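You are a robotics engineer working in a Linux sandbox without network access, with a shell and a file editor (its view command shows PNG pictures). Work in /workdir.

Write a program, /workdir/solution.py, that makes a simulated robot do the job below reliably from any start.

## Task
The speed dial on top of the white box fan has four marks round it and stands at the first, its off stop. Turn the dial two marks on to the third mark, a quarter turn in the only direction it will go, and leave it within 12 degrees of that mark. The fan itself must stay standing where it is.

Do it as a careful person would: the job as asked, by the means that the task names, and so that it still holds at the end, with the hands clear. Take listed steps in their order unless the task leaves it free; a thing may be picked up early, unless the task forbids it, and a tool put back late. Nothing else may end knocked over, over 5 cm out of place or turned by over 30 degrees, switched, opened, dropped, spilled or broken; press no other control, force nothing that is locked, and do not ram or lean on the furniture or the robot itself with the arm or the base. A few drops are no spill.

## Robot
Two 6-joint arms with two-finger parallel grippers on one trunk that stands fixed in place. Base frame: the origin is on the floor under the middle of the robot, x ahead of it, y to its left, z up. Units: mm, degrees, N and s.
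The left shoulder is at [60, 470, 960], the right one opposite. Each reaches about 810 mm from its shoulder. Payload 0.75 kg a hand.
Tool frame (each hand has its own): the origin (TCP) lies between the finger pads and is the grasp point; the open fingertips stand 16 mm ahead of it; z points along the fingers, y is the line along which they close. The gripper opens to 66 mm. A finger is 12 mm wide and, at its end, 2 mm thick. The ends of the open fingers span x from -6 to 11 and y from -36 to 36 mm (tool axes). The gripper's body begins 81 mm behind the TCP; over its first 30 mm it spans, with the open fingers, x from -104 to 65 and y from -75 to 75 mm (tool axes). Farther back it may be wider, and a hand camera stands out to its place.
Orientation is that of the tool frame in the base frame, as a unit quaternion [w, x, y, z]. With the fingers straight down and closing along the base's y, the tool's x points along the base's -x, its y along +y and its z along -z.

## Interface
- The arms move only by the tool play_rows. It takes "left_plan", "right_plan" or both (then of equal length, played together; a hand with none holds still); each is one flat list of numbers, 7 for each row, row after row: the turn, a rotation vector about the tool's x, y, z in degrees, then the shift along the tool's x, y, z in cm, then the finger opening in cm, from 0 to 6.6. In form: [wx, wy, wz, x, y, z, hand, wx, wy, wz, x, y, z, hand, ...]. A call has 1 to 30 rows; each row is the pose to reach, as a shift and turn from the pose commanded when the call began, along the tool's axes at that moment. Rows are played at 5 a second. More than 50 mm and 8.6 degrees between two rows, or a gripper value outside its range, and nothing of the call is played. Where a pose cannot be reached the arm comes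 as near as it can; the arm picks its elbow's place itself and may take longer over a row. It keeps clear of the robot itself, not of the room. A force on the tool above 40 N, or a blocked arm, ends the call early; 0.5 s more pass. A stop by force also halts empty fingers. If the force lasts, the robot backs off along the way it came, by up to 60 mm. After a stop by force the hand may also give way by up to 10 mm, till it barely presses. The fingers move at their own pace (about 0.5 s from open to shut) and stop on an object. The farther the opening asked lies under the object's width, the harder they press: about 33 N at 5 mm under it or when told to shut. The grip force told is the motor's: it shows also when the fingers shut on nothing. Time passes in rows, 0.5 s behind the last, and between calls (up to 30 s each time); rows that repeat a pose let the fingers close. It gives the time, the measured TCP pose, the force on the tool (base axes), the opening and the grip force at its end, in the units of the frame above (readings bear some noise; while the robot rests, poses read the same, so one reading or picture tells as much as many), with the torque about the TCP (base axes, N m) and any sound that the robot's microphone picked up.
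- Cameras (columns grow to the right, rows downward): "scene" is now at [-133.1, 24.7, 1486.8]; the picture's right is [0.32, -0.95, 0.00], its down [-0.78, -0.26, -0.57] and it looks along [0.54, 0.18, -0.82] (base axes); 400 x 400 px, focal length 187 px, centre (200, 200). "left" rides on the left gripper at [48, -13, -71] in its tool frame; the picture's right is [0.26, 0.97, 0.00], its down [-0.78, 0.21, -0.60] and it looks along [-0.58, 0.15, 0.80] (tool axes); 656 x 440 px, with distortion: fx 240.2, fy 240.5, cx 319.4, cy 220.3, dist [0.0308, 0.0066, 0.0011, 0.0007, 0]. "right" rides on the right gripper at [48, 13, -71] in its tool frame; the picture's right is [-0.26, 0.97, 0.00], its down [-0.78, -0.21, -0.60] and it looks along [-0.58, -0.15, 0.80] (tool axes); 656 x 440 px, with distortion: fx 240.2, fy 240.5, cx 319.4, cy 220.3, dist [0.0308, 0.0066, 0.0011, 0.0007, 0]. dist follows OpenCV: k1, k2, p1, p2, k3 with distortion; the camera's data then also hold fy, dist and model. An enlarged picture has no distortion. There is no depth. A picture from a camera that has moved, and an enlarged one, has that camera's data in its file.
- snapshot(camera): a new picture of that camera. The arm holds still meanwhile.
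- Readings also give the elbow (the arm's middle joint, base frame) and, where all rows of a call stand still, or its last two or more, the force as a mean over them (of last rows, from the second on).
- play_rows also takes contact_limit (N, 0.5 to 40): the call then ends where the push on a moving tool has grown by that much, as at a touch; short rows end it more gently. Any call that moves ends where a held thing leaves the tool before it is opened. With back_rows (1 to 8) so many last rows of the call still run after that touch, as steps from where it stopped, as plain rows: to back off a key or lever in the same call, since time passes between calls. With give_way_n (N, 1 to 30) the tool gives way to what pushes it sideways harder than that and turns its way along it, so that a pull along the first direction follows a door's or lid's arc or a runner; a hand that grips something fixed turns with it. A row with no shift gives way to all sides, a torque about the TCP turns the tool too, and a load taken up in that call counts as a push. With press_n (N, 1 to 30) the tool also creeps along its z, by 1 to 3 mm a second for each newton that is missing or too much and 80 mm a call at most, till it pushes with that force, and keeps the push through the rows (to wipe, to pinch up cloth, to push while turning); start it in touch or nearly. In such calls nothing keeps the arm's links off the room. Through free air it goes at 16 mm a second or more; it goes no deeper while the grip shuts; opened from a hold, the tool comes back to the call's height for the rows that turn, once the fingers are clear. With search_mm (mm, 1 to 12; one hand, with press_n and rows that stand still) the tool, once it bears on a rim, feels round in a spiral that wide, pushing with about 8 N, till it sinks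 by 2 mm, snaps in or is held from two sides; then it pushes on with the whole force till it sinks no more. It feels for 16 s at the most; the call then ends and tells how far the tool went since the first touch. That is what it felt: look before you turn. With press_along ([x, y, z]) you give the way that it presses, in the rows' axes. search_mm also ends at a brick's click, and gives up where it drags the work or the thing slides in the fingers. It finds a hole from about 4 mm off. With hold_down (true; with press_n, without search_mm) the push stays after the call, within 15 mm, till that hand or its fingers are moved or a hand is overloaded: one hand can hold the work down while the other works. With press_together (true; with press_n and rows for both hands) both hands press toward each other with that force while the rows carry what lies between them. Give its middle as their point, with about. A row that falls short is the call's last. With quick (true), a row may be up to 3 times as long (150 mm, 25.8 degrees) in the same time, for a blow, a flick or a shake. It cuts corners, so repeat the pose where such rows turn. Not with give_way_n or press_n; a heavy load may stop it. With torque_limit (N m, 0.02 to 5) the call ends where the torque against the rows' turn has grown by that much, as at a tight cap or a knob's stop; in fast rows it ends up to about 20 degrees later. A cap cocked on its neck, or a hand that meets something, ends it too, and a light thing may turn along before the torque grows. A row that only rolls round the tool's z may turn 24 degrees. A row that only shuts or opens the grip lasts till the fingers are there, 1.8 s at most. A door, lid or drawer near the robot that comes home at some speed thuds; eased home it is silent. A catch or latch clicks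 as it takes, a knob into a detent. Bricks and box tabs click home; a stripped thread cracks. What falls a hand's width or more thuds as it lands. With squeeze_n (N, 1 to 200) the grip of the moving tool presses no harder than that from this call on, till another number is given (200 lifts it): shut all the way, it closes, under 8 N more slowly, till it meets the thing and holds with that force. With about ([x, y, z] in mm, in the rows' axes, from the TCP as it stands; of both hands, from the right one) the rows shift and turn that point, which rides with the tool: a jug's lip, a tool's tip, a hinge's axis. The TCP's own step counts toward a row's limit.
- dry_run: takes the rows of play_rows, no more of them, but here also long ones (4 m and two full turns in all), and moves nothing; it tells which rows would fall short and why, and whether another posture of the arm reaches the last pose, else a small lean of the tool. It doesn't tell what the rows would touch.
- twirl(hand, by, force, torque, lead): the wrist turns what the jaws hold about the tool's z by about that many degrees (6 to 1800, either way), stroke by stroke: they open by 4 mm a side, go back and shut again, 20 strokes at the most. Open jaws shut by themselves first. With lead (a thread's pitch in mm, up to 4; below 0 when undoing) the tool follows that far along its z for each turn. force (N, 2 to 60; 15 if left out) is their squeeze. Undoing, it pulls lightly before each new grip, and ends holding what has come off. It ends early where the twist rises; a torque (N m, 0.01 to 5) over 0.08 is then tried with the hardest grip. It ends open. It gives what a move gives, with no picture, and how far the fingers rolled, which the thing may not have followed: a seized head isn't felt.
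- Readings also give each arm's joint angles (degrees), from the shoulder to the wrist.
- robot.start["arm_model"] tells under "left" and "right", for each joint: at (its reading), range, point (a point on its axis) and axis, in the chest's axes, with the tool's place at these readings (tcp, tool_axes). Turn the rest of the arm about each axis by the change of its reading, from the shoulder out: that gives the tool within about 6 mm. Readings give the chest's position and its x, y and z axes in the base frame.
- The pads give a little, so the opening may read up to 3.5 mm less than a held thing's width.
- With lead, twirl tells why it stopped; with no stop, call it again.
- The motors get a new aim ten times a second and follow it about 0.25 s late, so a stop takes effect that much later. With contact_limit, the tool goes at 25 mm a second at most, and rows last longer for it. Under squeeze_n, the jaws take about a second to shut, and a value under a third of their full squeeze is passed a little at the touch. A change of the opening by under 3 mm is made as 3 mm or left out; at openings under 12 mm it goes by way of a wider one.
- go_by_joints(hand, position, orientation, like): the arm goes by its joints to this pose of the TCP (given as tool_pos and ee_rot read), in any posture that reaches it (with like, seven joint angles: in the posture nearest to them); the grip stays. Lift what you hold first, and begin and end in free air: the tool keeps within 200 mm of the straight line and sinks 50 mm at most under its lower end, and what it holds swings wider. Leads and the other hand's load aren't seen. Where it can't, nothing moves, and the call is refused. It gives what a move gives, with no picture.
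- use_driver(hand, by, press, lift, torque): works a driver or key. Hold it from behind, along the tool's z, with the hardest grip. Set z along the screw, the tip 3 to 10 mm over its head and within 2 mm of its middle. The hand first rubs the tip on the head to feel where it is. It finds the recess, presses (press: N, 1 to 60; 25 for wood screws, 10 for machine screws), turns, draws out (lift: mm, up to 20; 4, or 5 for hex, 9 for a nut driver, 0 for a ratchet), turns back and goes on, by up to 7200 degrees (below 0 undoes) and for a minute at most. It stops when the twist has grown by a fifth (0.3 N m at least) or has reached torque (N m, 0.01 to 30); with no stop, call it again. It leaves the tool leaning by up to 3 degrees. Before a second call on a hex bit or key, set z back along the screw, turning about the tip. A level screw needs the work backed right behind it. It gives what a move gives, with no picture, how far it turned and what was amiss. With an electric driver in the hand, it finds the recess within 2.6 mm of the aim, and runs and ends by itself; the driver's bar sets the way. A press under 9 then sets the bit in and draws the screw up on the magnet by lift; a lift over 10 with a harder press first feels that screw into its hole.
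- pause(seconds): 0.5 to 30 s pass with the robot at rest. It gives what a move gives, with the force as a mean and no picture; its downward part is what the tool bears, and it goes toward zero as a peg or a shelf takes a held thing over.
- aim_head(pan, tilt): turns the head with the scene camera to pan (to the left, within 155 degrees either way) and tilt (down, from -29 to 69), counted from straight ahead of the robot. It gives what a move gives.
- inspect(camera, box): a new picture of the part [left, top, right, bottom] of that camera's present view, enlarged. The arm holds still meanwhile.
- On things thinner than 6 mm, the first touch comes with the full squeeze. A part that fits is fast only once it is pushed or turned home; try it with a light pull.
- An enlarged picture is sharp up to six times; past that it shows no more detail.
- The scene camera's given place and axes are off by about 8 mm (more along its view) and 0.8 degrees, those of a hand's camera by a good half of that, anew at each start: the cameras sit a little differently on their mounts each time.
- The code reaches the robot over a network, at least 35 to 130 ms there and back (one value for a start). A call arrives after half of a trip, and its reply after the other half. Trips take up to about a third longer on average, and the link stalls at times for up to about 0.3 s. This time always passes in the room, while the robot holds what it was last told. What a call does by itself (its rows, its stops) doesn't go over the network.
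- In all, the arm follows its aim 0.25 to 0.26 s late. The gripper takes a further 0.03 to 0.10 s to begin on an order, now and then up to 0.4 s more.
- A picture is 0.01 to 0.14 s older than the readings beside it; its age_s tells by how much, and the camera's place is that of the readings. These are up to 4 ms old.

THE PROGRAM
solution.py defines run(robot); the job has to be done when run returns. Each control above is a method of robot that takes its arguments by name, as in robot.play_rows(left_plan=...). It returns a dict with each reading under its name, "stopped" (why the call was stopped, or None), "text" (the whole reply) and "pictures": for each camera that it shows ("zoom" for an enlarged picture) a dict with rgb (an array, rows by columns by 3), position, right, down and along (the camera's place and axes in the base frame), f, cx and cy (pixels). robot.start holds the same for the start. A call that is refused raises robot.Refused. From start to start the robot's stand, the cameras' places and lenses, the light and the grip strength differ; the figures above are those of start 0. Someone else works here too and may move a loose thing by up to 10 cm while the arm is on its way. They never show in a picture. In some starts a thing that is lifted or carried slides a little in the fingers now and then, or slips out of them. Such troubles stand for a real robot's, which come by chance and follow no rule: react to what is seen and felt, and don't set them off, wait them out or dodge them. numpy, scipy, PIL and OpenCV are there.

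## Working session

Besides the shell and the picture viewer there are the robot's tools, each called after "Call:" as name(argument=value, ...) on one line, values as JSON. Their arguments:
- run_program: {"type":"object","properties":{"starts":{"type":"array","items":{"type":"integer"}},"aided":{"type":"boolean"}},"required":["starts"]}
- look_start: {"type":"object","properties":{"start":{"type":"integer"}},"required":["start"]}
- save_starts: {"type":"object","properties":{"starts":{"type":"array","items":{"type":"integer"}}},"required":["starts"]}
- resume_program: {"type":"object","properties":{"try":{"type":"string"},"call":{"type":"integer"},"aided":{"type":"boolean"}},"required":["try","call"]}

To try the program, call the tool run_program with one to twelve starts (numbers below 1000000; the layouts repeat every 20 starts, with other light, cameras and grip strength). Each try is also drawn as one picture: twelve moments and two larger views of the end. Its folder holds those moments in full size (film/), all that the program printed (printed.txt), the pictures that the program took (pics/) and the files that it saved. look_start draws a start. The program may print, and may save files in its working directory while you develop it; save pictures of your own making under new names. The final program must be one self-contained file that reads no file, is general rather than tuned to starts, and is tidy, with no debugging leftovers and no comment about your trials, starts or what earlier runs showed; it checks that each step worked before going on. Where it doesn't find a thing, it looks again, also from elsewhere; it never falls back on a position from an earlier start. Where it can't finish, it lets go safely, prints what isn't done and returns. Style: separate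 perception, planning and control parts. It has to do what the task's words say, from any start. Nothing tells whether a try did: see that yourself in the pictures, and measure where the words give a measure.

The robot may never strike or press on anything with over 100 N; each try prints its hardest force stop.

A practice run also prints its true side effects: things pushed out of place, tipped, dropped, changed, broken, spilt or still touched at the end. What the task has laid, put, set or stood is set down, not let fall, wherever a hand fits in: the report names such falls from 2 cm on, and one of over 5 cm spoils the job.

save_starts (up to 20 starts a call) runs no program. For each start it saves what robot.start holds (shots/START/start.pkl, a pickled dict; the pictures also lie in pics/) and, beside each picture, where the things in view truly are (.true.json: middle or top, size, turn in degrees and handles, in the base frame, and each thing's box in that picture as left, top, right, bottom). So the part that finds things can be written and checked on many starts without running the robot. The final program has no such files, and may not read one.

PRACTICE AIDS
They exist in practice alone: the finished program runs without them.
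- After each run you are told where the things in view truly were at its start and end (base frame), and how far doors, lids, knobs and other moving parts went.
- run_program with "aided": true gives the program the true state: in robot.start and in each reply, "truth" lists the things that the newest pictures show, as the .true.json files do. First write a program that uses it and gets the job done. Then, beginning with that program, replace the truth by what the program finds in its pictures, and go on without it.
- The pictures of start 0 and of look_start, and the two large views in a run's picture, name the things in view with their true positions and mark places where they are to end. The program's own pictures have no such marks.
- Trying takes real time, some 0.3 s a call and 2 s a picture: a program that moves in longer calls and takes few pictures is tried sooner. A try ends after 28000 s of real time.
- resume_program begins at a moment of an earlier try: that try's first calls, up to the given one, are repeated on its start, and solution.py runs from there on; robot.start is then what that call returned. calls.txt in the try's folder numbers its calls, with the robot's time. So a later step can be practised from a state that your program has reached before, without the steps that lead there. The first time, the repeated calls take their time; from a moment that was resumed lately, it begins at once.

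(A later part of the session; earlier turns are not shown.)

Call:
run_program(starts=[112352,223473,334594,445615,556736,667857,778978,889099,901200,912321,923442,999983])

```text
start 112352: the program ran to its end; ended at 75 s after 41 calls; force stops 0; side effects: none; picture: runs/017_start112352/film.png
truly, at the start (base frame, mm): fan speed dial middle [515.0, 116.0, 848.0], turned to 0.0 degrees (shut 0.0, open 135.0)
truly, at the end (base frame, mm): fan speed dial middle [515.0, 116.0, 848.0], turned to 90.0 degrees (shut 0.0, open 135.0)
truly, parts that move: fan speed dial turns from 0 (shut) to 135 (open) degrees: 0 at the start, 0 to 90.3 on the way, 90 at the end; fan rotor turns from 0 (shut) to 360 (open) degrees: 0 at the start, 0 to 62929.6 on the way, 62929.6 at the end
The dial stands at 0 degrees; turning it with the left hand.
Done: the dial stands at 90 degrees, at the third mark.

start 223473: the program ran to its end; ended at 65 s after 35 calls; force stops 0; side effects: none; picture: runs/017_start223473/film.png
truly, at the start (base frame, mm): fan speed dial middle [515.0, 16.0, 848.0], turned to 0.0 degrees (shut 0.0, open 135.0)
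truly, at the end (base frame, mm): fan speed dial middle [515.0, 16.0, 848.0], turned to 90.0 degrees (shut 0.0, open 135.0)
truly, parts that move: fan speed dial turns from 0 (shut) to 135 (open) degrees: 0 at the start, 0 to 90.1 on the way, 90 at the end; fan rotor turns from 0 (shut) to 360 (open) degrees: 0 at the start, 0 to 65899 on the way, 65899 at the end
The dial stands at 1 degrees; turning it with the left hand.
Done: the dial stands at 90 degrees, at the third mark.

start 334594: the program ran to its end; ended at 68 s after 35 calls; force stops 0; side effects: none; picture: runs/017_start334594/film.png
truly, at the start (base frame, mm): fan speed dial middle [565.0, 66.0, 848.0], turned to 0.0 degrees (shut 0.0, open 135.0)
truly, at the end (base frame, mm): fan speed dial middle [565.0, 66.0, 848.0], turned to 89.5 degrees (shut 0.0, open 135.0)
truly, parts that move: fan speed dial turns from 0 (shut) to 135 (open) degrees: 0 at the start, 0 to 89.5 on the way, 89.5 at the end; fan rotor turns from 0 (shut) to 360 (open) degrees: 0 at the start, 0 to 68085.1 on the way, 68085.1 at the end
The dial stands at 1 degrees; turning it with the left hand.
Done: the dial stands at 90 degrees, at the third mark.

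start 445615: the program ran to its end; ended at 64 s after 35 calls; force stops 0; side effects: none; picture: runs/017_start445615/film.png
truly, at the start (base frame, mm): fan speed dial middle [515.0, 116.0, 848.0], turned to 0.0 degrees (shut 0.0, open 135.0)
truly, at the end (base frame, mm): fan speed dial middle [515.0, 116.0, 848.0], turned to 89.5 degrees (shut 0.0, open 135.0)
truly, parts that move: fan speed dial turns from 0 (shut) to 135 (open) degrees: 0 at the start, 0 to 89.5 on the way, 89.5 at the end; fan rotor turns from 0 (shut) to 360 (open) degrees: 0 at the start, 0 to 60195.9 on the way, 60195.9 at the end
The dial stands at 1 degrees; turning it with the left hand.
Done: the dial stands at 90 degrees, at the third mark.

start 556736: the program ran to its end; ended at 75 s after 38 calls; force stops 0; side effects: none; picture: runs/017_start556736/film.png
truly, at the start (base frame, mm): 
truly, at the end (base frame, mm): fan speed dial middle [515.0, 16.0, 848.0], turned to 89.7 degrees (shut 0.0, open 135.0)
truly, parts that move: fan speed dial turns from 0 (shut) to 135 (open) degrees: 0 at the start, 0 to 89.7 on the way, 89.7 at the end; fan rotor turns from 0 (shut) to 360 (open) degrees: 0 at the start, 0 to 66102.6 on the way, 66102.6 at the end
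The dial stands at 0 degrees; turning it with the left hand.
Done: the dial stands at 90 degrees, at the third mark.

start 667857: the program ran to its end; ended at 66 s after 35 calls; force stops 0; side effects: none; picture: runs/017_start667857/film.png
truly, at the start (base frame, mm): fan speed dial middle [565.0, 66.0, 848.0], turned to 0.0 degrees (shut 0.0, open 135.0)
truly, at the end (base frame, mm): fan speed dial middle [565.0, 66.0, 848.0], turned to 89.7 degrees (shut 0.0, open 135.0)
truly, parts that move: fan speed dial turns from 0 (shut) to 135 (open) degrees: 0 at the start, 0 to 89.7 on the way, 89.7 at the end; fan rotor turns from 0 (shut) to 360 (open) degrees: 0 at the start, 0 to 62462.7 on the way, 62462.7 at the end
The dial stands at 1 degrees; turning it with the left hand.
Done: the dial stands at 90 degrees, at the third mark.

start 778978: the program ran to its end; ended at 78 s after 41 calls; force stops 0; side effects: none; picture: runs/017_start778978/film.png
truly, at the start (base frame, mm): fan speed dial middle [515.0, 16.0, 848.0], turned to 0.0 degrees (shut 0.0, open 135.0)
truly, at the end (base frame, mm): fan speed dial middle [515.0, 16.0, 848.0], turned to 90.0 degrees (shut 0.0, open 135.0)
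truly, parts that move: fan speed dial turns from 0 (shut) to 135 (open) degrees: 0 at the start, 0 to 90 on the way, 90 at the end; fan rotor turns from 0 (shut) to 360 (open) degrees: 0 at the start, 0 to 70566.1 on the way, 70566.1 at the end
The dial stands at 0 degrees; turning it with the left hand.
Done: the dial stands at 90 degrees, at the third mark.

start 889099: the program ran to its end; ended at 70 s after 35 calls; force stops 0; side effects: none; picture: runs/017_start889099/film.png
truly, at the start (base frame, mm): fan speed dial middle [565.0, 66.0, 848.0], turned to 0.0 degrees (shut 0.0, open 135.0)
truly, at the end (base frame, mm): fan speed dial middle [565.0, 66.0, 848.0], turned to 89.7 degrees (shut 0.0, open 135.0)
truly, parts that move: fan speed dial turns from 0 (shut) to 135 (open) degrees: 0 at the start, 0 to 89.7 on the way, 89.7 at the end; fan rotor turns from 0 (shut) to 360 (open) degrees: 0 at the start, 0 to 72049.8 on the way, 72049.8 at the end
The dial stands at 0 degrees; turning it with the left hand.
Done: the dial stands at 90 degrees, at the third mark.

start 901200: the program ran to its end; ended at 69 s after 38 calls; force stops 0; side effects: none; picture: runs/017_start901200/film.png
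truly, at the start (base frame, mm): 
truly, at the end (base frame, mm): fan speed dial middle [515.0, 116.0, 848.0], turned to 89.8 degrees (shut 0.0, open 135.0)
truly, parts that move: fan speed dial turns from 0 (shut) to 135 (open) degrees: 0 at the start, 0 to 89.8 on the way, 89.8 at the end; fan rotor turns from 0 (shut) to 360 (open) degrees: 0 at the start, 0 to 62343.8 on the way, 62343.8 at the end
The dial stands at 0 degrees; turning it with the left hand.
Done: the dial stands at 90 degrees, at the third mark.

start 912321: the program ran to its end; ended at 64 s after 35 calls; force stops 0; side effects: none; picture: runs/017_start912321/film.png
truly, at the start (base frame, mm): fan speed dial middle [515.0, 16.0, 848.0], turned to 0.0 degrees (shut 0.0, open 135.0)
truly, at the end (base frame, mm): fan speed dial middle [515.0, 16.0, 848.0], turned to 89.4 degrees (shut 0.0, open 135.0)
truly, parts that move: fan speed dial turns from 0 (shut) to 135 (open) degrees: 0 at the start, 0 to 89.4 on the way, 89.4 at the end; fan rotor turns from 0 (shut) to 360 (open) degrees: 0 at the start, 0 to 62042.5 on the way, 62042.5 at the end
The dial stands at 1 degrees; turning it with the left hand.
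Done: the dial stands at 89 degrees, at the third mark.

start 923442: the program ran to its end; ended at 64 s after 32 calls; force stops 0; side effects: none; picture: runs/017_start923442/film.png
truly, at the start (base frame, mm): fan speed dial middle [565.0, 67.0, 848.0], turned to 0.0 degrees (shut 0.0, open 135.0)
truly, at the end (base frame, mm): fan speed dial middle [565.0, 66.0, 848.0], turned to 89.5 degrees (shut 0.0, open 135.0)
truly, parts that move: fan speed dial turns from 0 (shut) to 135 (open) degrees: 0 at the start, 0 to 89.5 on the way, 89.5 at the end; fan rotor turns from 0 (shut) to 360 (open) degrees: 0 at the start, 0 to 70956.6 on the way, 70956.6 at the end
The dial stands at 1 degrees; turning it with the left hand.
Done: the dial stands at 89 degrees, at the third mark.

start 999983: the program ran to its end; ended at 68 s after 35 calls; force stops 0; side effects: none; picture: runs/017_start999983/film.png
truly, at the start (base frame, mm): fan speed dial middle [515.0, 116.0, 848.0], turned to 0.0 degrees (shut 0.0, open 135.0)
truly, at the end (base frame, mm): fan speed dial middle [515.0, 116.0, 848.0], turned to 89.7 degrees (shut 0.0, open 135.0)
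truly, parts that move: fan speed dial turns from 0 (shut) to 135 (open) degrees: 0 at the start, 0 to 89.7 on the way, 89.7 at the end; fan rotor turns from 0 (shut) to 360 (open) degrees: 0 at the start, 0 to 65907.3 on the way, 65907.3 at the end
The dial stands at 0 degrees; turning it with the left hand.
Done: the dial stands at 90 degrees, at the third mark.
```

View /workdir/runs/016_start43010/film.png

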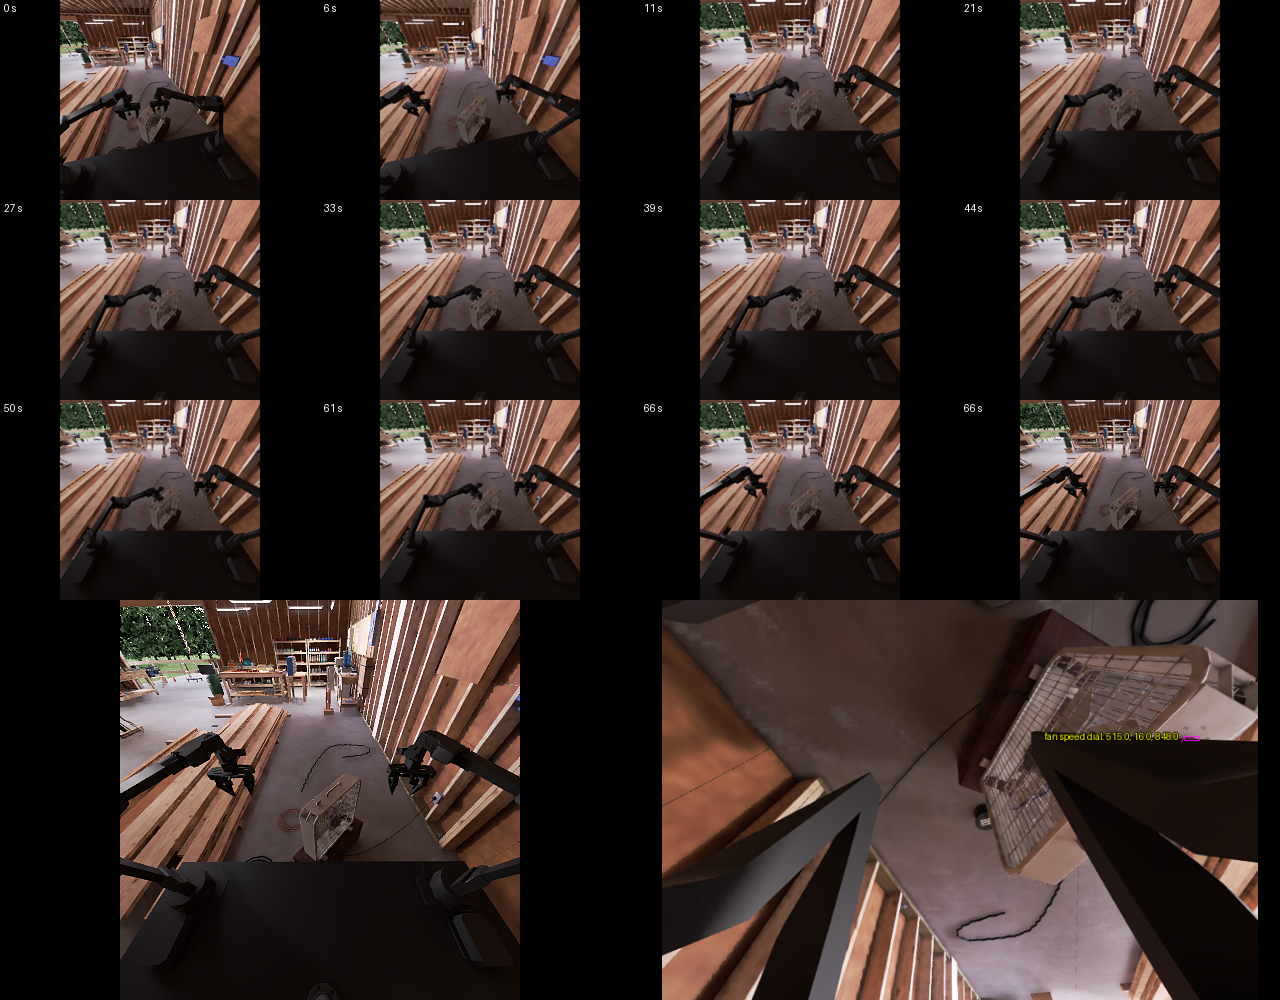

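```bash
cd /workdir; md5sum solution.py dev/main.py
```

```text
29c1774030bf8429d2b71db2e5d35b70  solution.py
29c1774030bf8429d2b71db2e5d35b70  dev/main.py
```

```bash
cd /workdir; md5sum solution.py; python3 -c "import solution; print(callable(solution.run))"; cat runs/01[567]_start*/printed.txt | grep -c "^Done"; cat runs/01[567]_start*/printed.txt | grep -c "Backing off\|Warning\|Not done\|not back"; cat runs/01[567]_start*/printed.txt | grep -o "left hand\|right hand" | sort | uniq -c
```

```text
29c1774030bf8429d2b71db2e5d35b70  solution.py
True
36
0
     36 left hand
```

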